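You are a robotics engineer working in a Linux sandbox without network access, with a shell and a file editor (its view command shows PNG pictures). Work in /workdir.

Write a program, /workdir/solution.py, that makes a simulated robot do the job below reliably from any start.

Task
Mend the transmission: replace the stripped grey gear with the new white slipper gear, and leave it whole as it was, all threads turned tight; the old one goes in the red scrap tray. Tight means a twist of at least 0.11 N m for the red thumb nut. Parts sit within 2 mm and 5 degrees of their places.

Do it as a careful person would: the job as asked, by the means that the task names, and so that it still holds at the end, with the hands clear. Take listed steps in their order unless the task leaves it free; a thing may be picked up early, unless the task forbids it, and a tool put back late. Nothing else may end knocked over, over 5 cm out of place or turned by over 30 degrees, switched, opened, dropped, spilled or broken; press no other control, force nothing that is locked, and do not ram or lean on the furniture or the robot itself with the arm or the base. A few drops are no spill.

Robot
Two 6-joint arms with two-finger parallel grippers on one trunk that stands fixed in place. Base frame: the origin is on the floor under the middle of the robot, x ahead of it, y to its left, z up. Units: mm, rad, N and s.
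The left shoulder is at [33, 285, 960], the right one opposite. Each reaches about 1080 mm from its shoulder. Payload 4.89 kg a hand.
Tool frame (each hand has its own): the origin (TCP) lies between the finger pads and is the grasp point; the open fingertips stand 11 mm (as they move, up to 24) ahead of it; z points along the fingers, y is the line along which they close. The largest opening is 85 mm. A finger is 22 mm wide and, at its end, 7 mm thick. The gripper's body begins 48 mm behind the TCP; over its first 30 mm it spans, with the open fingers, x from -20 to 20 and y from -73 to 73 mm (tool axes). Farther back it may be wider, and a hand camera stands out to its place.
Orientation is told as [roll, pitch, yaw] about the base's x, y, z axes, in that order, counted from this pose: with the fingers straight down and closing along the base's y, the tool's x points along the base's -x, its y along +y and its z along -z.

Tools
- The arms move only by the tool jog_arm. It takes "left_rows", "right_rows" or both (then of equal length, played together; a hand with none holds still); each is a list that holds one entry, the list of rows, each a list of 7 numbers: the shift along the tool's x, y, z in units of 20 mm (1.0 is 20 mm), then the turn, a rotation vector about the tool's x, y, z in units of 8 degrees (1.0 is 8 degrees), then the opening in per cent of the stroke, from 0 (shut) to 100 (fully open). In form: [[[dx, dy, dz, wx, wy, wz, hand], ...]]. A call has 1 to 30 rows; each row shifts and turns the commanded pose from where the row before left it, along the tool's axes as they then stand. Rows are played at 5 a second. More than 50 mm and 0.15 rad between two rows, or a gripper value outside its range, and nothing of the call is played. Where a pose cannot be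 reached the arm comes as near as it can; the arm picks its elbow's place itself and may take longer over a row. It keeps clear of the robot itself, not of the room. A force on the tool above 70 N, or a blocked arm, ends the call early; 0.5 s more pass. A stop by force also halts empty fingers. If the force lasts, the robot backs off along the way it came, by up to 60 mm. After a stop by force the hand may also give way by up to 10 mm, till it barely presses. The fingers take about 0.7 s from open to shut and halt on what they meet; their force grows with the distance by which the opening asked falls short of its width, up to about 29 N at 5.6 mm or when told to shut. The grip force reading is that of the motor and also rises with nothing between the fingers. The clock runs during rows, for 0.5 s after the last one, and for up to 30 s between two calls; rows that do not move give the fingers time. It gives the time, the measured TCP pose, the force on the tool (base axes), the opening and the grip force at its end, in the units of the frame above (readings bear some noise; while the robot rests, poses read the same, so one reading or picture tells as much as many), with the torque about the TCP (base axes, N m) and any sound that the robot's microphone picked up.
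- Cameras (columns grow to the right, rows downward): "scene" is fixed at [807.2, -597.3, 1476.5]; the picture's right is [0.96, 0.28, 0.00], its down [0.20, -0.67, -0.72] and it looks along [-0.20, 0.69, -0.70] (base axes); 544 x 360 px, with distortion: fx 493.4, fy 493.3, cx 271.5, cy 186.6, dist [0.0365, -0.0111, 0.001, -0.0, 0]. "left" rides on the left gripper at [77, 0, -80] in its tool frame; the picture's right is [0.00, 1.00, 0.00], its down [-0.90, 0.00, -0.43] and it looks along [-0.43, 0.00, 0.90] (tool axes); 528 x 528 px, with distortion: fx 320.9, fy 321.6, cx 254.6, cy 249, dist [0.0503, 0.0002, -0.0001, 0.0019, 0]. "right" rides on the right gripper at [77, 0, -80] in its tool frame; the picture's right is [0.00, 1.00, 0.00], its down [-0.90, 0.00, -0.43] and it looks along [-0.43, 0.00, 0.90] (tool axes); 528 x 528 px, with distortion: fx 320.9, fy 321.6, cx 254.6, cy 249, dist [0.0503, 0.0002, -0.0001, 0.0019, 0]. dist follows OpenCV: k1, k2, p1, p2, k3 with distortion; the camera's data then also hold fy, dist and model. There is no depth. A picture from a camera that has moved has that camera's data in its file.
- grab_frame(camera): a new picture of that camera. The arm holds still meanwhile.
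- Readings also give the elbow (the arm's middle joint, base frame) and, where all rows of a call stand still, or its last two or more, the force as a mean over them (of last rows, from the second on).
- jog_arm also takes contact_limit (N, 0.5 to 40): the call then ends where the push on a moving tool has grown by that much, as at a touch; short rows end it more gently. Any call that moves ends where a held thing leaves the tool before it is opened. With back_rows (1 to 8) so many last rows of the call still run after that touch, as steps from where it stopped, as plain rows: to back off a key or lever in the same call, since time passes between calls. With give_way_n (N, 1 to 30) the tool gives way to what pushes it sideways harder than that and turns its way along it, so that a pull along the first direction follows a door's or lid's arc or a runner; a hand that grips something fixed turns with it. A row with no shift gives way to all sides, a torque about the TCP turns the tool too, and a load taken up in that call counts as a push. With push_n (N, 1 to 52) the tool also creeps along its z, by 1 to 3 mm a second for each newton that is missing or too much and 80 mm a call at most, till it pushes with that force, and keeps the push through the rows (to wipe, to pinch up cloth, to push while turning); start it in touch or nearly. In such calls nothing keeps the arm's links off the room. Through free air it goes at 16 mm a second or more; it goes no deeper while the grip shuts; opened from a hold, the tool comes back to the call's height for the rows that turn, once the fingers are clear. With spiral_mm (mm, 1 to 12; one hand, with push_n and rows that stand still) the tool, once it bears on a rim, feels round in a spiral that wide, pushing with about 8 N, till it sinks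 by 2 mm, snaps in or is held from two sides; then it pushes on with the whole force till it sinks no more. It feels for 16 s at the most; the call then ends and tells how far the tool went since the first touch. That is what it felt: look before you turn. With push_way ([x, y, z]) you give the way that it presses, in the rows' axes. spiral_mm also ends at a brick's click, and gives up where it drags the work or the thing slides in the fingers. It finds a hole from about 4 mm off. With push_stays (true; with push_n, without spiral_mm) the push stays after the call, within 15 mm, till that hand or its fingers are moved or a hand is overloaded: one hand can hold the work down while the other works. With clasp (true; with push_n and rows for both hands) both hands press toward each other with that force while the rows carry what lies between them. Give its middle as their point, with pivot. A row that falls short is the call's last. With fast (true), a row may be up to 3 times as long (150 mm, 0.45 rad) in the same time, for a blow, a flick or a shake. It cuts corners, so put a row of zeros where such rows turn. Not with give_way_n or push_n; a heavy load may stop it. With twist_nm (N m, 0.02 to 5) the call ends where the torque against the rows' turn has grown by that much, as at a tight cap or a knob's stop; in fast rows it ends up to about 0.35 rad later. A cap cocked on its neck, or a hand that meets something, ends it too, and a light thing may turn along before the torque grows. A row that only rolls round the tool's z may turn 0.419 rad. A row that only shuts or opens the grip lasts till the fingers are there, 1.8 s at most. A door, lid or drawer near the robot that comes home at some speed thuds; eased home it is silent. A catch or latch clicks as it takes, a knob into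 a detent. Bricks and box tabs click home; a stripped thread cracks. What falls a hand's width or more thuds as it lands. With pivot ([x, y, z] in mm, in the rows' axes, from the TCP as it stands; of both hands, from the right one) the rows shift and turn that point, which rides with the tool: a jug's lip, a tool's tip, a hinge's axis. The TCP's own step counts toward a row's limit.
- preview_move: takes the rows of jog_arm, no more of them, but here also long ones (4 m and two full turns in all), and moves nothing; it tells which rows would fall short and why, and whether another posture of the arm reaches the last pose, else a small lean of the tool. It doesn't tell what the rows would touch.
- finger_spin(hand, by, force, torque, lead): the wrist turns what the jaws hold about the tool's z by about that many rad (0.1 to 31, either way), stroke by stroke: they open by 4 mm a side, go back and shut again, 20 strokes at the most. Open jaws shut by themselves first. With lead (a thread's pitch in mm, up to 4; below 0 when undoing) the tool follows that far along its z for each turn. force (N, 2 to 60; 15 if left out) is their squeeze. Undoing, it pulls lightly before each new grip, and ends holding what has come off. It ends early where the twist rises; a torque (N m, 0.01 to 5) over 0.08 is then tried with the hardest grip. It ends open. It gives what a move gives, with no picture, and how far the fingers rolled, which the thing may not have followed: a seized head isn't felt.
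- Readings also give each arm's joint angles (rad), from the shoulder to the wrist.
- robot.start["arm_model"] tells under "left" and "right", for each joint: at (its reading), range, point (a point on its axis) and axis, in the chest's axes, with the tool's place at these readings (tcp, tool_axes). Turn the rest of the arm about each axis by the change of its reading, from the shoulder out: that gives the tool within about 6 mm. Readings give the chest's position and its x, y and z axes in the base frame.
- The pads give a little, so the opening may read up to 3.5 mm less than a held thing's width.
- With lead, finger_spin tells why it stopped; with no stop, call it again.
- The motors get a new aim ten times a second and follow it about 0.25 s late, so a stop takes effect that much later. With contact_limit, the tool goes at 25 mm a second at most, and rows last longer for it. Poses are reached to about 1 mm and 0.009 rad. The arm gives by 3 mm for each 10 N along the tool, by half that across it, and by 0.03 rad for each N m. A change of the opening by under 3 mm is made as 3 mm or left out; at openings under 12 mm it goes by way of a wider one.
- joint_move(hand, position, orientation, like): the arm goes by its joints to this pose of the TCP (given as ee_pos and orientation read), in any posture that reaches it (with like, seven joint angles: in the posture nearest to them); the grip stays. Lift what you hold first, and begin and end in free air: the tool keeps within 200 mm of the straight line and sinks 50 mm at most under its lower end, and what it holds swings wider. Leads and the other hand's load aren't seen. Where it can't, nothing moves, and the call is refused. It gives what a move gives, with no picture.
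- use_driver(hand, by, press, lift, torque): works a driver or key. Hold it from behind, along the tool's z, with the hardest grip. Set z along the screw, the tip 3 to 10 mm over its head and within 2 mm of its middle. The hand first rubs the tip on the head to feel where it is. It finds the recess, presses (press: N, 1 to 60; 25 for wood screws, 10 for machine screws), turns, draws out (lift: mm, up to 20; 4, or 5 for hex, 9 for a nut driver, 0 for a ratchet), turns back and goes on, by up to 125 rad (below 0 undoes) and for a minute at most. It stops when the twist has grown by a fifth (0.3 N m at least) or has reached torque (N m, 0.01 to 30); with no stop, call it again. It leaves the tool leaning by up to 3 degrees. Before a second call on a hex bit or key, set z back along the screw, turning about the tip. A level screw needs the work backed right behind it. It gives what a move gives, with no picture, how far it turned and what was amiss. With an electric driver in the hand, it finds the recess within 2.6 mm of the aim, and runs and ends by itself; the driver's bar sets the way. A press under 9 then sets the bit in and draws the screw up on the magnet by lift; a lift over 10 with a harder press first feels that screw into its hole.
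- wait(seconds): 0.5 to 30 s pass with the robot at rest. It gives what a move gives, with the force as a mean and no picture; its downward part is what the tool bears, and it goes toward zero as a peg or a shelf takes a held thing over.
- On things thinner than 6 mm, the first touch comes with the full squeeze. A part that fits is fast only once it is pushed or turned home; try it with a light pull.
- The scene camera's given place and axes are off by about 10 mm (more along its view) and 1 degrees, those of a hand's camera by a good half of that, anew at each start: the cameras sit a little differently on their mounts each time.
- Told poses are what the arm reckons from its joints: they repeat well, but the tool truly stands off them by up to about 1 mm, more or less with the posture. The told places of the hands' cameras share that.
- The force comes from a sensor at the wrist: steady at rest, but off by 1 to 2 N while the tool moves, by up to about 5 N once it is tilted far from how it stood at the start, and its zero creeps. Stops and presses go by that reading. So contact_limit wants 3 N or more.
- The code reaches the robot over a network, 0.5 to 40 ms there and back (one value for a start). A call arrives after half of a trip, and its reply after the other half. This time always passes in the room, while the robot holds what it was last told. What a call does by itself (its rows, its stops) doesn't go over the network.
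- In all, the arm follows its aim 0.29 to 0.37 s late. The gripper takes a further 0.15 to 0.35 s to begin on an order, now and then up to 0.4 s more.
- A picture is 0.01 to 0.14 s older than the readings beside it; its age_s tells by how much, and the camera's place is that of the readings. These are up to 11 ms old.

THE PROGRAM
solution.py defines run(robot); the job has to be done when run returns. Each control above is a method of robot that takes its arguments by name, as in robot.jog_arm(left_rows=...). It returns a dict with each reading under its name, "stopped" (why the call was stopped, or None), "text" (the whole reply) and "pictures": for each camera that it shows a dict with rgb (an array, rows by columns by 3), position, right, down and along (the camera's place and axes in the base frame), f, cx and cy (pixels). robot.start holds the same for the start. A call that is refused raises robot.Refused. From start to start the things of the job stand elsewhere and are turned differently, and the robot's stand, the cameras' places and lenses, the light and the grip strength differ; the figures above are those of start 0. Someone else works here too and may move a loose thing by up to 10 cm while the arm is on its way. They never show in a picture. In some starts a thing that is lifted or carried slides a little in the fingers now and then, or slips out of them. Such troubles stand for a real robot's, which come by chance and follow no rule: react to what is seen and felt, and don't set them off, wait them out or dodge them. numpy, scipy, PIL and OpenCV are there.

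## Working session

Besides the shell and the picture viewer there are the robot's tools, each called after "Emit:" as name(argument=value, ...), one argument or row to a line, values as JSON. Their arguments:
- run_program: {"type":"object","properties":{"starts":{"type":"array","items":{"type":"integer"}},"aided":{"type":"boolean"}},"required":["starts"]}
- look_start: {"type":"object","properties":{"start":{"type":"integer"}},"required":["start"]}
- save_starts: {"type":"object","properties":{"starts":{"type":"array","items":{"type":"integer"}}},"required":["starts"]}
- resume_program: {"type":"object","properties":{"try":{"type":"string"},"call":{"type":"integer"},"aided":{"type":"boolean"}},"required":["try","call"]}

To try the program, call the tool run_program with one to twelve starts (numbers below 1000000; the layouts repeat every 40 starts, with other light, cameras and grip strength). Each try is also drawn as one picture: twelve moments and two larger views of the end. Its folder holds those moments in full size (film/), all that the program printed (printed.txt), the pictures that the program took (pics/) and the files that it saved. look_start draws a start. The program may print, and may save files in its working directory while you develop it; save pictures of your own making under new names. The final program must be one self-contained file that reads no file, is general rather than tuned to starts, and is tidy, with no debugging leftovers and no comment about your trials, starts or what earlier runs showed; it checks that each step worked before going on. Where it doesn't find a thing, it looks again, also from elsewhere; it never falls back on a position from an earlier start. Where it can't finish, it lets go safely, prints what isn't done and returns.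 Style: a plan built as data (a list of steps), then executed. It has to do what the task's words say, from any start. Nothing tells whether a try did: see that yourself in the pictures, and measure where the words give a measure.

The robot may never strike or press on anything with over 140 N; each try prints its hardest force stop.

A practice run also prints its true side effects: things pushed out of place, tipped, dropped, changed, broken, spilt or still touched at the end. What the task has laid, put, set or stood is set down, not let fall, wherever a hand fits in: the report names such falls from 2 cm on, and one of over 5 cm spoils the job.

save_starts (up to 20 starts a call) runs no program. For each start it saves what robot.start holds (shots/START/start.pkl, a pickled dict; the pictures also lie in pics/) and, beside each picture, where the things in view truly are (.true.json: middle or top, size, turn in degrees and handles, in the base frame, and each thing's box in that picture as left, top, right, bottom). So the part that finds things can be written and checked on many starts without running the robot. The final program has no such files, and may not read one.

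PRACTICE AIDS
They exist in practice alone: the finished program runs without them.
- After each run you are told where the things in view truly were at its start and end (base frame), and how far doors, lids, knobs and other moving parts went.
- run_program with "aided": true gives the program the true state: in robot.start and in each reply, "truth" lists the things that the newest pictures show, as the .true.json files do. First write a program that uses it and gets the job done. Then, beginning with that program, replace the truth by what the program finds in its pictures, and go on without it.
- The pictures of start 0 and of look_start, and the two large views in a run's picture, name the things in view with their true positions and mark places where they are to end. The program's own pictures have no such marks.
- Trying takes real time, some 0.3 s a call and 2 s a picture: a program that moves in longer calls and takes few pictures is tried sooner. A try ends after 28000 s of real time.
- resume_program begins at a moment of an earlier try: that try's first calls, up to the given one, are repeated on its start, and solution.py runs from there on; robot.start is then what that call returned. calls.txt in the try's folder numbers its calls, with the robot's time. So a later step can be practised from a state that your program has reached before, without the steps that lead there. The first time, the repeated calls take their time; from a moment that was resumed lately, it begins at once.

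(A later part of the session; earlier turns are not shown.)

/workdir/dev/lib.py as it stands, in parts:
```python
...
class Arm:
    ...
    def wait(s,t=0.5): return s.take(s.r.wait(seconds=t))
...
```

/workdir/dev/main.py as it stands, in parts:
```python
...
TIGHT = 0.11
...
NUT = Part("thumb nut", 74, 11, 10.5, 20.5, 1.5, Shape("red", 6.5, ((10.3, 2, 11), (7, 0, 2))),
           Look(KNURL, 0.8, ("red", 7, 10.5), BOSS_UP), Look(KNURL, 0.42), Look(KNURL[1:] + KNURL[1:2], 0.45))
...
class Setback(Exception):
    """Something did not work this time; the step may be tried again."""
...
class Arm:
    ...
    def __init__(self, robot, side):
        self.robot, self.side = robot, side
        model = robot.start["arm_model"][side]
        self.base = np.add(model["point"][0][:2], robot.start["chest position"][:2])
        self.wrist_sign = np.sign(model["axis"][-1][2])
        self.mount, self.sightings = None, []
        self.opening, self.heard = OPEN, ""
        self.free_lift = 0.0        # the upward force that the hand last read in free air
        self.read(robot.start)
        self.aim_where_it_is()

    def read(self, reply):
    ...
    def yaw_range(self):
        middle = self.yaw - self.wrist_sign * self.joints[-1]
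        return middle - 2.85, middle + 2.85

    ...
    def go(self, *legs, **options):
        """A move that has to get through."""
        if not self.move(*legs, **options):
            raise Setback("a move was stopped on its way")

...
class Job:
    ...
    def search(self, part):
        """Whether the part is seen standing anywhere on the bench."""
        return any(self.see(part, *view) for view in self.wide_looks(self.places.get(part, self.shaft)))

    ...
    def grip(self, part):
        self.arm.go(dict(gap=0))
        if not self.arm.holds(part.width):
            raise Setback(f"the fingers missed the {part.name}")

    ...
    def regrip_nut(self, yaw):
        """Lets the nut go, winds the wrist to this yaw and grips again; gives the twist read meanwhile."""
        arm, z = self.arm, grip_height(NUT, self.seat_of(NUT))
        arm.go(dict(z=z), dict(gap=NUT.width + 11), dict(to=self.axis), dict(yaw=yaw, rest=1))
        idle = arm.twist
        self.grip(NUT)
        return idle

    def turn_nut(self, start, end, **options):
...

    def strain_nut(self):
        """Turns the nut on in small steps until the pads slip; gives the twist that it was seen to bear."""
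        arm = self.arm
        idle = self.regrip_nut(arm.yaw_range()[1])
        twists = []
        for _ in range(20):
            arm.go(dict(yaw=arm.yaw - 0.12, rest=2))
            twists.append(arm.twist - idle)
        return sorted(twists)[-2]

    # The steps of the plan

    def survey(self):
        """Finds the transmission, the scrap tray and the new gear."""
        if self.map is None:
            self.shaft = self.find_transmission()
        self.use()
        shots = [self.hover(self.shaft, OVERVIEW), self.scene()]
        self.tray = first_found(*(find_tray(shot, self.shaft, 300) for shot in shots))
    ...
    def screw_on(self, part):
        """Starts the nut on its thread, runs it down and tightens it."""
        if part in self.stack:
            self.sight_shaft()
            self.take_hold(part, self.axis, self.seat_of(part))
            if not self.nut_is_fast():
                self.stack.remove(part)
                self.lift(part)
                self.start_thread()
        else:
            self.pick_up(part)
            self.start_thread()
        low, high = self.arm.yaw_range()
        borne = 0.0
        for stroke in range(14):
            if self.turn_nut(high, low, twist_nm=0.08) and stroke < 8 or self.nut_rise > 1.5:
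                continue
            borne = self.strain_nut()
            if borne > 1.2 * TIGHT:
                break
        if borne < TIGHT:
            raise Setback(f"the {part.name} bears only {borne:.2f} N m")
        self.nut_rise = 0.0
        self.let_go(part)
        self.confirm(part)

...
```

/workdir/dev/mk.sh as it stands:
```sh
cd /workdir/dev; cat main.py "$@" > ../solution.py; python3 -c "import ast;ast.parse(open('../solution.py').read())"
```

```bash
cd /workdir/runs; python3 - <<'E'
import glob,re,numpy as np
for f in sorted(glob.glob('025*/log.txt')):
    L=open(f).read().split('\n'); out=[];sq=None
    for l in L:
        if 'strain_nut' in l and ' tw ' in l:
            tw=float(re.search(r' tw (\S+)',l).group(1))
            if 'regrip_nut' in l: out.append('(%d)'%round(tw*100))
            else: out.append('%d'%round(tw*100)); sq=re.search(r' sq (\S+)',l).group(1)
        if 'BORNE' in l: out.append('='+l.split()[-1]+' |')
    end=[l for l in L if 'TRUE nut' in l][-1]
    print(f[9:12],'sq',sq,' '.join(out),end.split('yaw')[1])
E
grep -E "screw_on>turn_nut \[" 025_start330/log.txt | cut -c1-260
```

```text
121 sq 27.8 (0) (1) 6 7 10 15 11 3 12 10 16 15 11 -4 12 16 12 7 4 12 14 11 =0.160 |  42.0 tilt 0
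328 sq 42.0 (0) (5) 7 9 10 16 20 26 16 10 7 20 23 18 14 12 20 18 13 7 19 20 =0.230 |  33.0 tilt 0
329 sq 29.0 (1) (3) 2 6 15 8 9 8 7 7 13 9 7 0 8 15 14 5 3 9 8 9 =0.140 |  49.0 tilt 0
330 sq 26.8 (-1) (-1) 8 10 14 9 7 -1 16 11 8 5 10 15 11 14 4 10 11 9 0 8 =0.160 |  50.0 tilt 0
331 sq 29.3 (3) (0) 7 7 8 12 15 13 15 7 11 15 17 9 1 13 16 12 7 15 21 10 =0.140 |  46.0 tilt 0
332 sq 28.5 (-2) (-3) 0 1 5 10 12 9 7 4 9 9 8 3 3 14 12 5 -3 16 14 10 =0.160 |  46.0 tilt 0
333 sq 33.9 (1) (-1) 2 2 9 10 13 19 9 13 2 17 15 10 8 12 21 17 9 6 13 21 =0.200 |  62.0 tilt 0
334 sq 30.4 (1) (-2) 6 6 8 11 14 14 11 8 10 12 11 6 3 18 11 10 6 7 14 10 =0.130 | (1) (-2) 18 16 12 4 9 18 20 13 4 13 18 11 11 6 24 18 15 4 14 17 =0.190 |  63.0 tilt 0
335 sq 35.6 (2) (4) 4 7 8 10 15 17 17 12 8 10 16 13 12 2 11 15 15 6 9 14 =0.150 |  59.0 tilt 0
336 sq 34.9 (0) (-1) 8 14 13 12 3 5 15 10 6 1 9 13 13 2 2 15 14 11 -2 11 =0.150 |  49.0 tilt 0
337 sq 41.6 (-1) (-2) 3 5 5 7 2 13 17 16 22 16 10 12 14 20 17 13 11 20 18 13 =0.210 |  42.0 tilt 0
338 sq 43.6 (1) (1) 7 6 11 12 10 8 14 17 22 32 23 15 11 25 21 15 14 19 22 22 =0.240 |  80.0 tilt 0
[339.9 #217] l screw_on>turn_nut [650.7  85.1 854.4] yaw 3.11 gap 20.9 sq 26.9 f [-0.7 -0.2  0.3] tw 0.01 
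[349.7 #220] l screw_on>turn_nut [650.7  84.9 853.2] yaw 3.11 gap 20.5 sq 26.9 f [-0.7 -0.3 -0.2] tw 0.0 
[359.1 #223] l screw_on>turn_nut [650.3  85.3 852.6] yaw 3.11 gap 20.5 sq 27.1 f [-2.9 -1.   1.2] tw 0.01 
[368.7 #226] l screw_on>turn_nut [650.7  84.9 851.8] yaw 3.12 gap 20.5 sq 26.7 f [-0.7  0.3  0.6] tw 0.03 
[378.1 #229] l screw_on>turn_nut [650.4  84.8 850.8] yaw 3.11 gap 20.9 sq 26.7 f [-3.5 -1.   1.2] tw 0.02 
[387.5 #232] l screw_on>turn_nut [650.6  84.9 849.7] yaw 3.11 gap 20.9 sq 26.6 f [ 0.6 -0.1  0. ] tw 0.02 
[394.4 #235] l screw_on>turn_nut [650.6  84.8 849.7] yaw 1.92 gap 20.5 sq 27.0 f [-0.4  0.3  0. ] tw -0.13 stopped in row 3 (left hand): the torque grew by the amount asked; the commanded pose is now the measured one
```

```bash
cd /workdir; grep -n -E "strain_nut|let_go|BORNE" runs/025_start330/log.txt | tail -28 | cut -c1-170 | sed -n '1,5p;22,28p'; sed -n '236,240p;257,262p' runs/025_start330/calls.txt | cut -c1-150
cat > solution.py <<'E'
import numpy as np
def run(robot):
    def jog(rows,**k): return robot.jog_arm(left_rows=[rows],**k)
    def tw(n): 
        v=[robot.wait(seconds=0.5)['left_wrist_torque'][2] for _ in range(n)]; return np.mean(v),np.std(v)
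    r=jog([[0]*6+[37]]*3); idle=tw(25); print('idle',idle)
    jog([[0]*6+[0]]); print('gripped',tw(16))
    out=[]
    for i in range(30):
        r=jog([[0,0,0,0,0,0.05/np.radians(8),0]]); out.append('%.3f'%(tw(12)[0]-idle[0]))
    print('on',r['left_orientation'],r['left_finger_force'],' '.join(out))
    print([t for t in robot.grab_frame(camera='left')['truth'] if 'nut' in t['name']])
    jog([[0]*6+[37]]*3); jog([[0]*6+[0]]); out=[]
    for i in range(24):
        r=jog([[0,0,0,0,0,-0.05/np.radians(8),0]]); out.append('%.3f'%(tw(12)[0]-idle[0]))
    print('back',r['left_orientation'],' '.join(out))
    print([t for t in robot.grab_frame(camera='left')['truth'] if 'nut' in t['name']])
E
```

```text
190:[235.0 #143] l fit>put_on>let_go [649.7  85.3 850.1] yaw 0.00 gap 65.9 sq 0.0 f [-0.2  0.4  0.2] tw -0.02 
228:[272.8 #172] l fit>put_on>let_go [651.1  85.1 865.7] yaw 0.00 gap 27.7 sq 0.0 f [-1.  -0.1 -0.6] tw -0.02 
251:[296.8 #189] l fit>put_on>let_go [650.1  85.1 870.1] yaw 0.00 gap 25.9 sq 0.0 f [-0.6  0.5  0.5] tw -0.02 
307:[397.9 #237] l screw_on>_st>strain_nut>regrip_nut [650.3  85.2 849.6] yaw 2.54 gap 31.7 sq 0.2 f [-0.1  0.8  0. ] tw -0.01 
308:[399.1 #238] l screw_on>_st>strain_nut>regrip_nut>grip [650.3  85.1 849.6] yaw 2.54 gap 20.5 sq 26.6 f [-0.9 -0.3  0.2] tw -0.01 
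325:[419.4 #255] l screw_on>_st>strain_nut [650.6  85.  849.2] yaw 0.49 gap 20.9 sq 27.2 f [ 3.1 -2.5 -0.1] tw 0.11 
326:[420.6 #256] l screw_on>_st>strain_nut [650.5  85.  849.2] yaw 0.38 gap 20.9 sq 26.9 f [-1.   0.4  0.8] tw 0.09 
327:[421.8 #257] l screw_on>_st>strain_nut [650.7  84.9 849.2] yaw 0.26 gap 20.9 sq 27.2 f [ 0.2 -1.3 -0.4] tw 0.0 
328:[423.0 #258] l screw_on>_st>strain_nut [650.3  84.9 849.2] yaw 0.13 gap 20.5 sq 26.8 f [ 1.6 -2.8 -0.1] tw 0.08 
329:[423.0 #258] BORNE 0.160
330:[424.8 #259] l screw_on>let_go [650.   85.1 884.2] yaw 0.13 gap 34.6 sq 0.0 f [-0.3  0.6 -0.5] tw -0.02 
358:[454.0 #281] l snap_on>put_on>let_go [650.2  84.9 899.1] yaw 0.00 gap 44.6 sq 0.0 f [ 0.2  0.3 -0.5] tw -0.03 
236 395.7 s wait
237 397.9 s jog_arm
238 399.1 s jog_arm
239 400.3 s jog_arm
240 401.5 s jog_arm
257 421.8 s jog_arm
258 423.0 s jog_arm
259 424.8 s jog_arm
260 426.6 s jog_arm
261 426.6 s grab_frame
262 427.6 s jog_arm
```

Emit:
resume_program(
  try="runs/025_start330",
  call=258,
  aided=true,
)

```text
start 330: the program ran to its end; ended at 1168 s after 749 calls; force stops 0; side effects: slipper nut is still touched; picture: runs/026_start330/film.png
truly, at the start (base frame, mm): white slipper gear middle [627.0, -81.0, 754.0], turned 159.0 degrees; silver pressure plate middle [651.0, 85.0, 807.0], turned -45.0 degrees; green slipper spring middle [651.0, 85.0, 818.0], turned -45.0 degrees; red thumb nut middle [651.0, 85.0, 829.0], turned -45.0 degrees; clear gear cover middle [651.0, 85.0, 815.0], turned -45.0 degrees; stripped grey gear middle [651.0, 85.0, 798.0], turned -45.0 degrees; red scrap tray top [481.0, 141.0, 754.0], turned -45.0 degrees; sponge middle [771.0, 403.0, 765.0]; charge current dial middle [885.0, 274.0, 806.0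], turned to 0.0 degrees (shut -60.0, open 60.0); charger start key middle [916.0, 242.0, 800.0], slid to -0.0 (shut 0.0, open 2.0); red scrap tray middle [481.0, 141.0, 761.0], turned -45.0 degrees; pack charger middle [930.0, 265.0, 776.0], turned -45.0 degrees; gold pack plug middle [857.0, 122.0, 753.0], turned 49.0 degrees; green pack plug middle [818.0, 83.0, 753.0], turned 49.0 degrees
truly, at the end (base frame, mm): white slipper gear middle [650.0, 85.0, 798.0], turned -121.0 degrees; silver pressure plate middle [650.0, 85.0, 807.0], turned -56.0 degrees; green slipper spring middle [651.0, 85.0, 818.0], turned -70.0 degrees; red thumb nut middle [651.0, 85.0, 829.0], turned 94.0 degrees; clear gear cover middle [718.0, 184.0, 775.0], turned -45.0 degrees; stripped grey gear middle [483.0, 141.0, 758.0], turned 0.0 degrees; red scrap tray top [481.0, 141.0, 754.0], turned -45.0 degrees; green pack plug middle [818.0, 83.0, 753.0], turned 49.0 degrees; red scrap tray middle [481.0, 141.0, 761.0], turned -45.0 degrees; green pack lead middle [855.0, 42.0, 753.0]; gold pack plug middle [857.0, 122.0, 753.0], turned 49.0 degrees; gold pack lead middle [894.0, 81.0, 753.0]; charge current dial middle [885.0, 274.0, 806.0], turned to 0.0 degrees (shut -60.0, open 60.0); green label pack middle [923.0, -25.0, 758.0], turned -45.0 degrees; charger start key middle [916.0, 242.0, 800.0], slid to -0.0 (shut 0.0, open 2.0); gold label pack middle [962.0, 14.0, 758.0], turned -45.0 degrees
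truly, parts that move: charge current dial turns from -60 (shut) to 60 (open) degrees: 0 at the start, 0 to 0 on the way, 0 at the end; charger start key slides from 0 (shut) to 2 (open) mm: -0 at the start, -0 to -0 on the way, -0 at the end; load test key slides from 0 (shut) to 2 (open) mm: -0 at the start, -0 to -0 on the way, -0 at the end
idle (np.float64(-0.0052), np.float64(0.004995998398718718))
gripped (np.float64(-0.031875), np.float64(0.015499495959546555))
on [0.0, -0.001, -1.361] 26.5 0.044 0.083 0.072 0.077 0.043 0.041 0.030 0.004 -0.017 -0.036 -0.001 0.056 0.101 0.104 0.089 0.063 0.047 0.028 -0.004 -0.009 -0.051 -0.004 0.052 0.094 0.094 0.076 0.052 0.033 0.014 -0.009
[{'name': 'red thumb nut', 'centre': [651.0, 85.0, 829.0], 'size': [21.0, 21.0, 11.0], 'yaw': 46.0, 'tilt': 0, 'foot_top_z': [824.0, 835.0]}]
back [0.0, 0.0, -0.168] -0.014 -0.003 0.022 0.046 0.070 0.084 0.041 -0.014 -0.036 -0.007 -0.020 -0.013 -0.023 -0.015 -0.019 -0.018 -0.006 -0.006 0.001 -0.002 0.003 -0.007 0.000 0.007
[{'name': 'red thumb nut', 'centre': [651.0, 85.0, 829.0], 'size': [21.0, 21.0, 11.0], 'yaw': 94.0, 'tilt': 0, 'foot_top_z': [824.0, 835.0]}]
```

```bash
cd /workdir; for s in 338 330; do grep -E "BORNE" runs/025_start$s/log.txt;  grep -E "strain_nut \[" runs/025_start$s/log.txt | tail -1 | cut -c1-120; done
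cat > solution.py <<'E'
import numpy as np
def run(robot):
    side='left' if robot.start['left_ee_pos'][2]<900 else 'right'
    def jog(rows,**k): return robot.jog_arm(**{side+'_rows':[rows]},**k)
    def T(r): return r[side+'_wrist_torque'][2]
    def tw(n): return np.mean([T(robot.wait(seconds=0.5)) for _ in range(n)])
    def yaw(): return [t['yaw'] for t in robot.grab_frame(camera=side)['truth'] if 'nut' in t['name']][0]
    U=np.radians(8)
    print('start yaw',yaw())
    jog([[0]*6+[37]]*3); idle=tw(10); jog([[0]*6+[0]])
    jog([[0,0,0,0,0,-0.3/U,0]]*5); print('loosened',yaw(),'torque',tw(4)-idle)
    for i in range(40):
        r=jog([[0,0,0,0,0,0.05/U,0]]); a=T(r)-idle; b=tw(1)-idle; c=tw(1)-idle
        print('hand %.0f nut %.0f  t %.2f %.2f %.2f'%(np.degrees(r[side+'_orientation'][2]),yaw(),a,b,c))
E
```

```text
[469.7 #280] BORNE 0.240
[469.7 #280] r screw_on>_st>strain_nut [685.5  49.  849.6] yaw 0.93 gap 20.9 sq 43.6 f [-0.6  0.   0. ] tw 0.22 
[423.0 #258] BORNE 0.160
[423.0 #258] l screw_on>_st>strain_nut [650.3  84.9 849.2] yaw 0.13 gap 20.5 sq 26.8 f [ 1.6 -2.8 -0.1] tw 0.08 
```

Emit:
resume_program(
  try="runs/025_start338",
  call=280,
  aided=true,
)

```text
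start 338: the program ran to its end; ended at 605 s after 179 calls; force stops 0; side effects: slipper nut is still touched; picture: runs/027_start338/film.png
truly, at the start (base frame, mm): white slipper gear middle [821.0, -174.0, 754.0], turned -177.0 degrees; silver pressure plate middle [686.0, 49.0, 807.0], turned -45.0 degrees; green slipper spring middle [686.0, 49.0, 818.0], turned -45.0 degrees; red thumb nut middle [686.0, 49.0, 829.0], turned -45.0 degrees; clear gear cover middle [686.0, 49.0, 815.0], turned -45.0 degrees; stripped grey gear middle [686.0, 49.0, 798.0], turned -45.0 degrees; red scrap tray top [653.0, -100.0, 754.0], turned 80.0 degrees; red scrap tray middle [653.0, -100.0, 761.0], turned 80.0 degrees
truly, at the end (base frame, mm): white slipper gear middle [686.0, 50.0, 798.0], turned 180.0 degrees; silver pressure plate middle [686.0, 50.0, 807.0], turned -52.0 degrees; green slipper spring middle [686.0, 50.0, 818.0], turned -76.0 degrees; red thumb nut middle [686.0, 49.0, 829.0], turned 79.0 degrees; clear gear cover middle [589.0, 139.0, 775.0], turned -45.0 degrees; stripped grey gear middle [653.0, -100.0, 758.0], turned -55.0 degrees; red scrap tray top [653.0, -100.0, 754.0], turned 80.0 degrees; red scrap tray middle [653.0, -100.0, 761.0], turned 80.0 degrees; green pack plug middle [854.0, 48.0, 753.0], turned 49.0 degrees; green pack lead middle [891.0, 7.0, 753.0]; gold pack plug middle [892.0, 87.0, 753.0], turned 49.0 degrees; gold pack lead middle [930.0, 45.0, 753.0]; charge current dial middle [920.0, 238.0, 806.0], turned to 0.0 degrees (shut -60.0, open 60.0); green label pack middle [958.0, -60.0, 758.0], turned -45.0 degrees; charger start key middle [952.0, 206.0, 800.0], slid to -0.0 (shut 0.0, open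 2.0); gold label pack middle [997.0, -21.0, 758.0], turned -45.0 degrees
truly, parts that move: charge current dial turns from -60 (shut) to 60 (open) degrees: 0 at the start, 0 to 0 on the way, 0 at the end; charger start key slides from 0 (shut) to 2 (open) mm: -0 at the start, -0 to -0 on the way, -0 at the end; load test key slides from 0 (shut) to 2 (open) mm: -0 at the start, -0 to -0 on the way, -0 at the end
start yaw 80.0
loosened 151.0 torque -0.013000000000000001
hand 136 nut 149  t 0.03 -0.02 -0.00
hand 133 nut 146  t 0.02 0.02 -0.03
hand 130 nut 143  t 0.03 -0.01 -0.01
hand 127 nut 141  t 0.01 -0.03 -0.02
hand 125 nut 138  t 0.04 0.02 -0.00
hand 122 nut 135  t 0.03 0.01 -0.00
hand 119 nut 132  t 0.05 0.02 0.02
hand 116 nut 130  t 0.03 0.01 0.01
hand 113 nut 127  t 0.03 0.01 0.01
hand 110 nut 124  t 0.04 0.03 0.02
hand 108 nut 121  t 0.06 0.03 -0.00
hand 105 nut 119  t 0.09 0.05 0.05
hand 102 nut 116  t 0.12 0.03 0.03
hand 99 nut 113  t 0.16 0.05 0.02
hand 96 nut 111  t 0.14 0.07 0.05
hand 93 nut 108  t 0.15 0.06 0.06
hand 91 nut 105  t 0.16 0.08 0.05
hand 87 nut 103  t 0.18 0.07 0.08
hand 85 nut 100  t 0.20 0.10 0.10
hand 82 nut 98  t 0.24 0.08 0.09
hand 79 nut 95  t 0.17 0.07 0.06
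hand 76 nut 93  t 0.28 0.12 0.11
hand 73 nut 91  t 0.36 0.13 0.12
hand 71 nut 89  t 0.33 0.18 0.12
hand 68 nut 87  t 0.38 0.15 0.10
hand 65 nut 85  t 0.39 0.18 0.19
hand 62 nut 84  t 0.30 0.15 0.11
hand 59 nut 83  t 0.35 0.19 0.18
hand 56 nut 83  t 0.30 0.14 0.13
hand 54 nut 83  t 0.24 0.01 -0.01
hand 50 nut 82  t 0.22 0.08 0.03
hand 48 nut 82  t 0.22 0.08 0.02
hand 45 nut 82  t 0.16 -0.01 -0.06
hand 42 nut 82  t 0.12 0.01 -0.02
hand 39 nut 82  t 0.21 0.07 -0.02
hand 36 nut 82  t 0.24 0.14 0.03
hand 33 nut 81  t 0.34 0.19 0.11
hand 31 nut 80  t 0.38 0.20 0.11
hand 28 nut 79  t 0.16 0.17 0.18
hand 25 nut 79  t 0.33 0.16 0.13
```

Emit:
resume_program(
  try="runs/025_start330",
  call=258,
  aided=true,
)

```text
start 330: the program ran to its end; ended at 555 s after 179 calls; force stops 0; side effects: slipper nut is still touched; picture: runs/028_start330/film.png
truly, at the start (base frame, mm): white slipper gear middle [627.0, -81.0, 754.0], turned 159.0 degrees; silver pressure plate middle [651.0, 85.0, 807.0], turned -45.0 degrees; green slipper spring middle [651.0, 85.0, 818.0], turned -45.0 degrees; red thumb nut middle [651.0, 85.0, 829.0], turned -45.0 degrees; clear gear cover middle [651.0, 85.0, 815.0], turned -45.0 degrees; stripped grey gear middle [651.0, 85.0, 798.0], turned -45.0 degrees; red scrap tray top [481.0, 141.0, 754.0], turned -45.0 degrees; sponge middle [771.0, 403.0, 765.0]; charge current dial middle [885.0, 274.0, 806.0], turned to 0.0 degrees (shut -60.0, open 60.0); charger start key middle [916.0, 242.0, 800.0], slid to -0.0 (shut 0.0, open 2.0); red scrap tray middle [481.0, 141.0, 761.0], turned -45.0 degrees; pack charger middle [930.0, 265.0, 776.0], turned -45.0 degrees; gold pack plug middle [857.0, 122.0, 753.0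], turned 49.0 degrees; green pack plug middle [818.0, 83.0, 753.0], turned 49.0 degrees
truly, at the end (base frame, mm): white slipper gear middle [650.0, 85.0, 798.0], turned -123.0 degrees; silver pressure plate middle [651.0, 85.0, 807.0], turned -61.0 degrees; green slipper spring middle [651.0, 85.0, 818.0], turned -80.0 degrees; red thumb nut middle [651.0, 85.0, 829.0], turned 53.0 degrees; clear gear cover middle [718.0, 184.0, 775.0], turned -45.0 degrees; stripped grey gear middle [483.0, 141.0, 758.0], turned 0.0 degrees; red scrap tray top [481.0, 141.0, 754.0], turned -45.0 degrees; green pack plug middle [818.0, 83.0, 753.0], turned 49.0 degrees; red scrap tray middle [481.0, 141.0, 761.0], turned -45.0 degrees; green pack lead middle [855.0, 42.0, 753.0]; gold pack plug middle [857.0, 122.0, 753.0], turned 49.0 degrees; gold pack lead middle [894.0, 81.0, 753.0]; charge current dial middle [885.0, 274.0, 806.0], turned to 0.0 degrees (shut -60.0, open 60.0); green label pack middle [923.0, -25.0, 758.0], turned -45.0 degrees; charger start key middle [916.0, 242.0, 800.0], slid to -0.0 (shut 0.0, open 2.0); gold label pack middle [962.0, 14.0, 758.0], turned -45.0 degrees
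truly, parts that move: charge current dial turns from -60 (shut) to 60 (open) degrees: 0 at the start, 0 to 0 on the way, 0 at the end; charger start key slides from 0 (shut) to 2 (open) mm: -0 at the start, -0 to -0 on the way, -0 at the end
start yaw 50.0
loosened 135.0 torque -0.016
hand 91 nut 133  t 0.02 -0.02 0.01
hand 88 nut 130  t 0.03 -0.01 -0.01
hand 85 nut 127  t 0.02 -0.01 -0.01
hand 82 nut 125  t 0.02 0.01 0.02
hand 79 nut 122  t -0.00 -0.01 -0.00
hand 77 nut 119  t 0.01 -0.01 -0.01
hand 73 nut 116  t 0.02 0.01 -0.00
hand 71 nut 114  t 0.02 0.01 -0.01
hand 68 nut 111  t 0.01 -0.00 -0.01
hand 65 nut 108  t 0.04 0.03 -0.01
hand 62 nut 105  t 0.02 -0.00 -0.00
hand 59 nut 103  t 0.03 -0.00 -0.00
hand 56 nut 100  t 0.02 -0.00 -0.02
hand 54 nut 97  t 0.03 -0.00 -0.01
hand 51 nut 94  t 0.04 0.01 -0.00
hand 48 nut 92  t 0.03 0.02 -0.00
hand 45 nut 89  t 0.05 0.03 0.03
hand 42 nut 86  t 0.04 0.01 0.02
hand 39 nut 83  t 0.05 0.01 0.02
hand 37 nut 81  t 0.06 0.02 0.01
hand 34 nut 78  t 0.06 0.03 0.03
hand 31 nut 75  t 0.08 0.02 0.02
hand 28 nut 73  t 0.13 0.02 0.03
hand 25 nut 70  t 0.11 0.05 0.02
hand 22 nut 68  t 0.11 0.02 0.06
hand 19 nut 66  t 0.17 0.04 0.07
hand 17 nut 63  t 0.15 0.08 0.06
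hand 14 nut 61  t 0.17 0.07 0.06
hand 11 nut 59  t 0.18 0.11 0.10
hand 8 nut 57  t 0.14 0.08 0.06
hand 5 nut 55  t 0.26 0.09 0.08
hand 2 nut 55  t 0.20 0.10 0.09
hand -0 nut 54  t 0.20 0.11 0.10
hand -4 nut 54  t 0.17 0.08 0.08
hand -6 nut 53  t 0.17 0.07 0.08
hand -9 nut 53  t 0.09 0.03 0.01
hand -12 nut 53  t 0.09 0.03 -0.01
hand -15 nut 53  t 0.09 -0.00 0.01
hand -18 nut 53  t 0.10 0.03 -0.00
hand -21 nut 53  t 0.12 0.03 0.06
```

```bash
cd /workdir; for s in 338 330 328 337; do grep -E "screw_on>turn_nut.*(stopped|settle)" runs/025_start$s/log.txt | cut -c1-130; done
cat > solution.py <<'E'
import numpy as np
def run(robot):
    side='left' if robot.start['left_ee_pos'][2]<900 else 'right'
    def jog(rows,**k): return robot.jog_arm(**{side+'_rows':[rows]},**k)
    def T(r): return r[side+'_wrist_torque'][2]
    def tw(n): return np.mean([T(robot.wait(seconds=0.5)) for _ in range(n)])
    def yaw(): return [t['yaw'] for t in robot.grab_frame(camera=side)['truth'] if 'nut' in t['name']][0]
    U=np.radians(8)
    print('start yaw',yaw())
    jog([[0]*6+[37]]*3); idle=tw(2); jog([[0]*6+[0]])
    for i in range(22):
        r=jog([[0,0,0,0,0,0.06/U,0]]); a=T(r)-idle
        print('%.0f/%.0f/%.2f'%(np.degrees(r[side+'_orientation'][2]),yaw(),a),end=' ')
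E
```

```text
[440.1 #257] r screw_on>turn_nut [686.2  49.3 849.8] yaw 2.84 gap 20.9 sq 43.8 f [-0.6 -1.8  0.1] tw -0.03 stopped in row 3 (right
[441.5 #258] r screw_on>turn_nut>settle [686.2  49.4 849.8] yaw 2.84 gap 20.9 sq 44.0 f [ 0.5 -0.1 -0.1] tw 0.03 
[394.4 #235] l screw_on>turn_nut [650.6  84.8 849.7] yaw 1.92 gap 20.5 sq 27.0 f [-0.4  0.3  0. ] tw -0.13 stopped in row 3 (left 
[395.7 #236] l screw_on>turn_nut>settle [650.6  84.8 849.7] yaw 1.92 gap 20.5 sq 26.9 f [ 0.2  0.1 -0.1] tw -0.03 
[433.5 #246] l screw_on>turn_nut [792.5  83.3 850.2] yaw 2.06 gap 20.5 sq 42.3 f [2.5 0.7 0.1] tw -0.01 stopped in row 3 (left han
[434.8 #247] l screw_on>turn_nut>settle [792.5  83.4 850.2] yaw 2.09 gap 20.5 sq 41.8 f [0.6 0.4 0.1] tw 0.02 
[435.3 #248] l screw_on>turn_nut [792.6  84.6 849.5] yaw 2.14 gap 20.8 sq 41.8 f [1.8 0.5 0.3] tw -0.07 stopped in row 3 (left han
[436.6 #249] l screw_on>turn_nut>settle [792.6  84.6 849.5] yaw 2.14 gap 20.8 sq 41.9 f [0.6 0.6 0.6] tw 0.02 
```

Emit:
resume_program(
  try="runs/025_start338",
  call=258,
  aided=true,
)

```text
start 338: the program ran to its end; ended at 465 s after 49 calls; force stops 0; side effects: slipper nut is still touched; picture: runs/029_start338/film.png
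truly, at the start (base frame, mm): white slipper gear middle [821.0, -174.0, 754.0], turned -177.0 degrees; silver pressure plate middle [686.0, 49.0, 807.0], turned -45.0 degrees; green slipper spring middle [686.0, 49.0, 818.0], turned -45.0 degrees; red thumb nut middle [686.0, 49.0, 829.0], turned -45.0 degrees; clear gear cover middle [686.0, 49.0, 815.0], turned -45.0 degrees; stripped grey gear middle [686.0, 49.0, 798.0], turned -45.0 degrees; red scrap tray top [653.0, -100.0, 754.0], turned 80.0 degrees; red scrap tray middle [653.0, -100.0, 761.0], turned 80.0 degrees
truly, at the end (base frame, mm): white slipper gear middle [686.0, 50.0, 798.0], turned -179.0 degrees; silver pressure plate middle [686.0, 49.0, 807.0], turned -48.0 degrees; green slipper spring middle [686.0, 50.0, 818.0], turned -68.0 degrees; red thumb nut middle [686.0, 49.0, 829.0], turned 84.0 degrees; clear gear cover middle [589.0, 139.0, 775.0], turned -45.0 degrees; stripped grey gear middle [653.0, -100.0, 758.0], turned -55.0 degrees; red scrap tray top [653.0, -100.0, 754.0], turned 80.0 degrees; red scrap tray middle [653.0, -100.0, 761.0], turned 80.0 degrees; green pack plug middle [854.0, 48.0, 753.0], turned 49.0 degrees; green pack lead middle [891.0, 7.0, 753.0]; gold pack plug middle [892.0, 87.0, 753.0], turned 49.0 degrees; gold pack lead middle [930.0, 45.0, 753.0]; charge current dial middle [920.0, 238.0, 806.0], turned to 0.0 degrees (shut -60.0, open 60.0); green label pack middle [958.0, -60.0, 758.0], turned -45.0 degrees; charger start key middle [952.0, 206.0, 800.0], slid to -0.0 (shut 0.0, open 2.0); gold label pack middle [997.0, -21.0, 758.0], turned -45.0 degrees
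truly, parts that move: charge current dial turns from -60 (shut) to 60 (open) degrees: 0 at the start, 0 to 0 on the way, 0 at the end; charger start key slides from 0 (shut) to 2 (open) mm: -0 at the start, -0 to -0 on the way, -0 at the end; load test key slides from 0 (shut) to 2 (open) mm: -0 at the start, -0 to -0 on the way, -0 at the end
start yaw 129.0
160/126/0.06 156/123/0.04 153/119/0.07 149/116/0.16 146/112/0.15 143/109/0.16 139/106/0.15 136/102/0.16 133/99/0.16 129/96/0.24 126/95/0.23 122/95/0.18 119/94/0.16 115/94/0.14 112/94/0.14 109/94/0.23 105/92/0.23 102/90/0.39 98/88/0.38 95/85/0.34 91/84/0.30 88/84/0.35
```

Emit:
resume_program(
  try="runs/025_start330",
  call=236,
  aided=true,
)

```text
start 330: the program ran to its end; ended at 419 s after 49 calls; force stops 0; side effects: slipper nut is still touched; picture: runs/030_start330/film.png
truly, at the start (base frame, mm): white slipper gear middle [627.0, -81.0, 754.0], turned 159.0 degrees; silver pressure plate middle [651.0, 85.0, 807.0], turned -45.0 degrees; green slipper spring middle [651.0, 85.0, 818.0], turned -45.0 degrees; red thumb nut middle [651.0, 85.0, 829.0], turned -45.0 degrees; clear gear cover middle [651.0, 85.0, 815.0], turned -45.0 degrees; stripped grey gear middle [651.0, 85.0, 798.0], turned -45.0 degrees; red scrap tray top [481.0, 141.0, 754.0], turned -45.0 degrees; sponge middle [771.0, 403.0, 765.0]; charge current dial middle [885.0, 274.0, 806.0], turned to 0.0 degrees (shut -60.0, open 60.0); charger start key middle [916.0, 242.0, 800.0], slid to -0.0 (shut 0.0, open 2.0); red scrap tray middle [481.0, 141.0, 761.0], turned -45.0 degrees; pack charger middle [930.0, 265.0, 776.0], turned -45.0 degrees; gold pack plug middle [857.0, 122.0, 753.0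], turned 49.0 degrees; green pack plug middle [818.0, 83.0, 753.0], turned 49.0 degrees
truly, at the end (base frame, mm): white slipper gear middle [650.0, 85.0, 798.0], turned -122.0 degrees; silver pressure plate middle [650.0, 85.0, 807.0], turned -58.0 degrees; green slipper spring middle [650.0, 85.0, 818.0], turned -74.0 degrees; red thumb nut middle [651.0, 85.0, 829.0], turned 51.0 degrees; clear gear cover middle [718.0, 184.0, 775.0], turned -45.0 degrees; stripped grey gear middle [483.0, 141.0, 758.0], turned 0.0 degrees; red scrap tray top [481.0, 141.0, 754.0], turned -45.0 degrees; green pack plug middle [818.0, 83.0, 753.0], turned 49.0 degrees; red scrap tray middle [481.0, 141.0, 761.0], turned -45.0 degrees; green pack lead middle [855.0, 42.0, 753.0]; gold pack plug middle [857.0, 122.0, 753.0], turned 49.0 degrees; gold pack lead middle [894.0, 81.0, 753.0]; charge current dial middle [885.0, 274.0, 806.0], turned to 0.0 degrees (shut -60.0, open 60.0); green label pack middle [923.0, -25.0, 758.0], turned -45.0 degrees; charger start key middle [916.0, 242.0, 800.0], slid to -0.0 (shut 0.0, open 2.0); gold label pack middle [962.0, 14.0, 758.0], turned -45.0 degrees
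truly, parts that move: charge current dial turns from -60 (shut) to 60 (open) degrees: 0 at the start, 0 to 0 on the way, 0 at the end; charger start key slides from 0 (shut) to 2 (open) mm: -0 at the start, -0 to -0 on the way, -0 at the end; load test key slides from 0 (shut) to 2 (open) mm: -0 at the start, -0 to -0 on the way, -0 at the end
start yaw 66.0
107/64/0.11 104/61/0.15 100/59/0.18 97/57/0.22 93/55/0.22 90/55/0.22 87/55/0.17 83/54/0.16 80/54/0.08 76/54/0.03 73/54/0.05 69/54/0.13 66/53/0.16 63/53/0.21 59/53/0.21 56/52/0.17 52/52/0.15 48/52/0.13 45/52/0.11 41/52/0.03 38/52/0.13 35/51/0.18
```

```bash
cd /workdir/dev; python3 - <<'E'
s=open('main.py').read()
def rep(a,b):
    global s
    assert s.count(a)==1,(s.count(a),a)
    s=s.replace(a,b)
a=s.index('    def strain_nut('); b=s.index('    # The steps of the plan')
s=s[:a]+'''    def strain_nut(self):
        """Turns the nut on in small steps, until it is amply tight or the pads slip; gives the twist that it bore."""
        arm = self.arm
        self.regrip_nut(arm.yaw_range()[1])
        twists, borne = [0.0, 0.0], 0.0
        while borne < 2 * TIGHT and len(twists) < 40:
            arm.go(dict(yaw=arm.yaw - 0.06))
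            twists.append(arm.twist - arm.free_twist)
            borne = max(borne, np.mean(twists[-3:]))
        return borne

'''+s[b:]
rep('''        """Lets the nut go, winds the wrist to this yaw and grips again; gives the twist read meanwhile."""''','''        """Lets the nut go, winds the wrist to this yaw and grips again."""''')
rep('''dict(to=self.axis), dict(yaw=yaw, rest=1))
        idle = arm.twist
        self.grip(NUT)
        return idle
''','''dict(to=self.axis), dict(yaw=yaw, rest=1))
        arm.read(self.robot.wait(seconds=0.5))
        arm.free_twist = arm.twist
        self.grip(NUT)
''')
rep('''        self.free_lift = 0.0        # the upward force that the hand last read in free air
''','''        self.free_lift = self.free_twist = 0.0      # what the wrist last read with no load on the hand
''')
rep('''            if borne > 1.2 * TIGHT:
                break
        if borne < TIGHT:
''','''            if borne > 1.5 * TIGHT:
                break
        if borne < 1.2 * TIGHT:
''')
rep('''            raise Setback(f"the {part.name} bears only {borne:.2f} N m")
''','''            raise Setback(f"the {part.name} bears only {borne:.2f} N m")
        print(f"The {part.name} bears {borne:.2f} N m.")
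''')
open('main.py','w').write(s)
E
awk 'length>120{print FILENAME": "FNR}' main.py; python3 -c "import main"; sh mk.sh wrap.py
```

```text
(no output)
```

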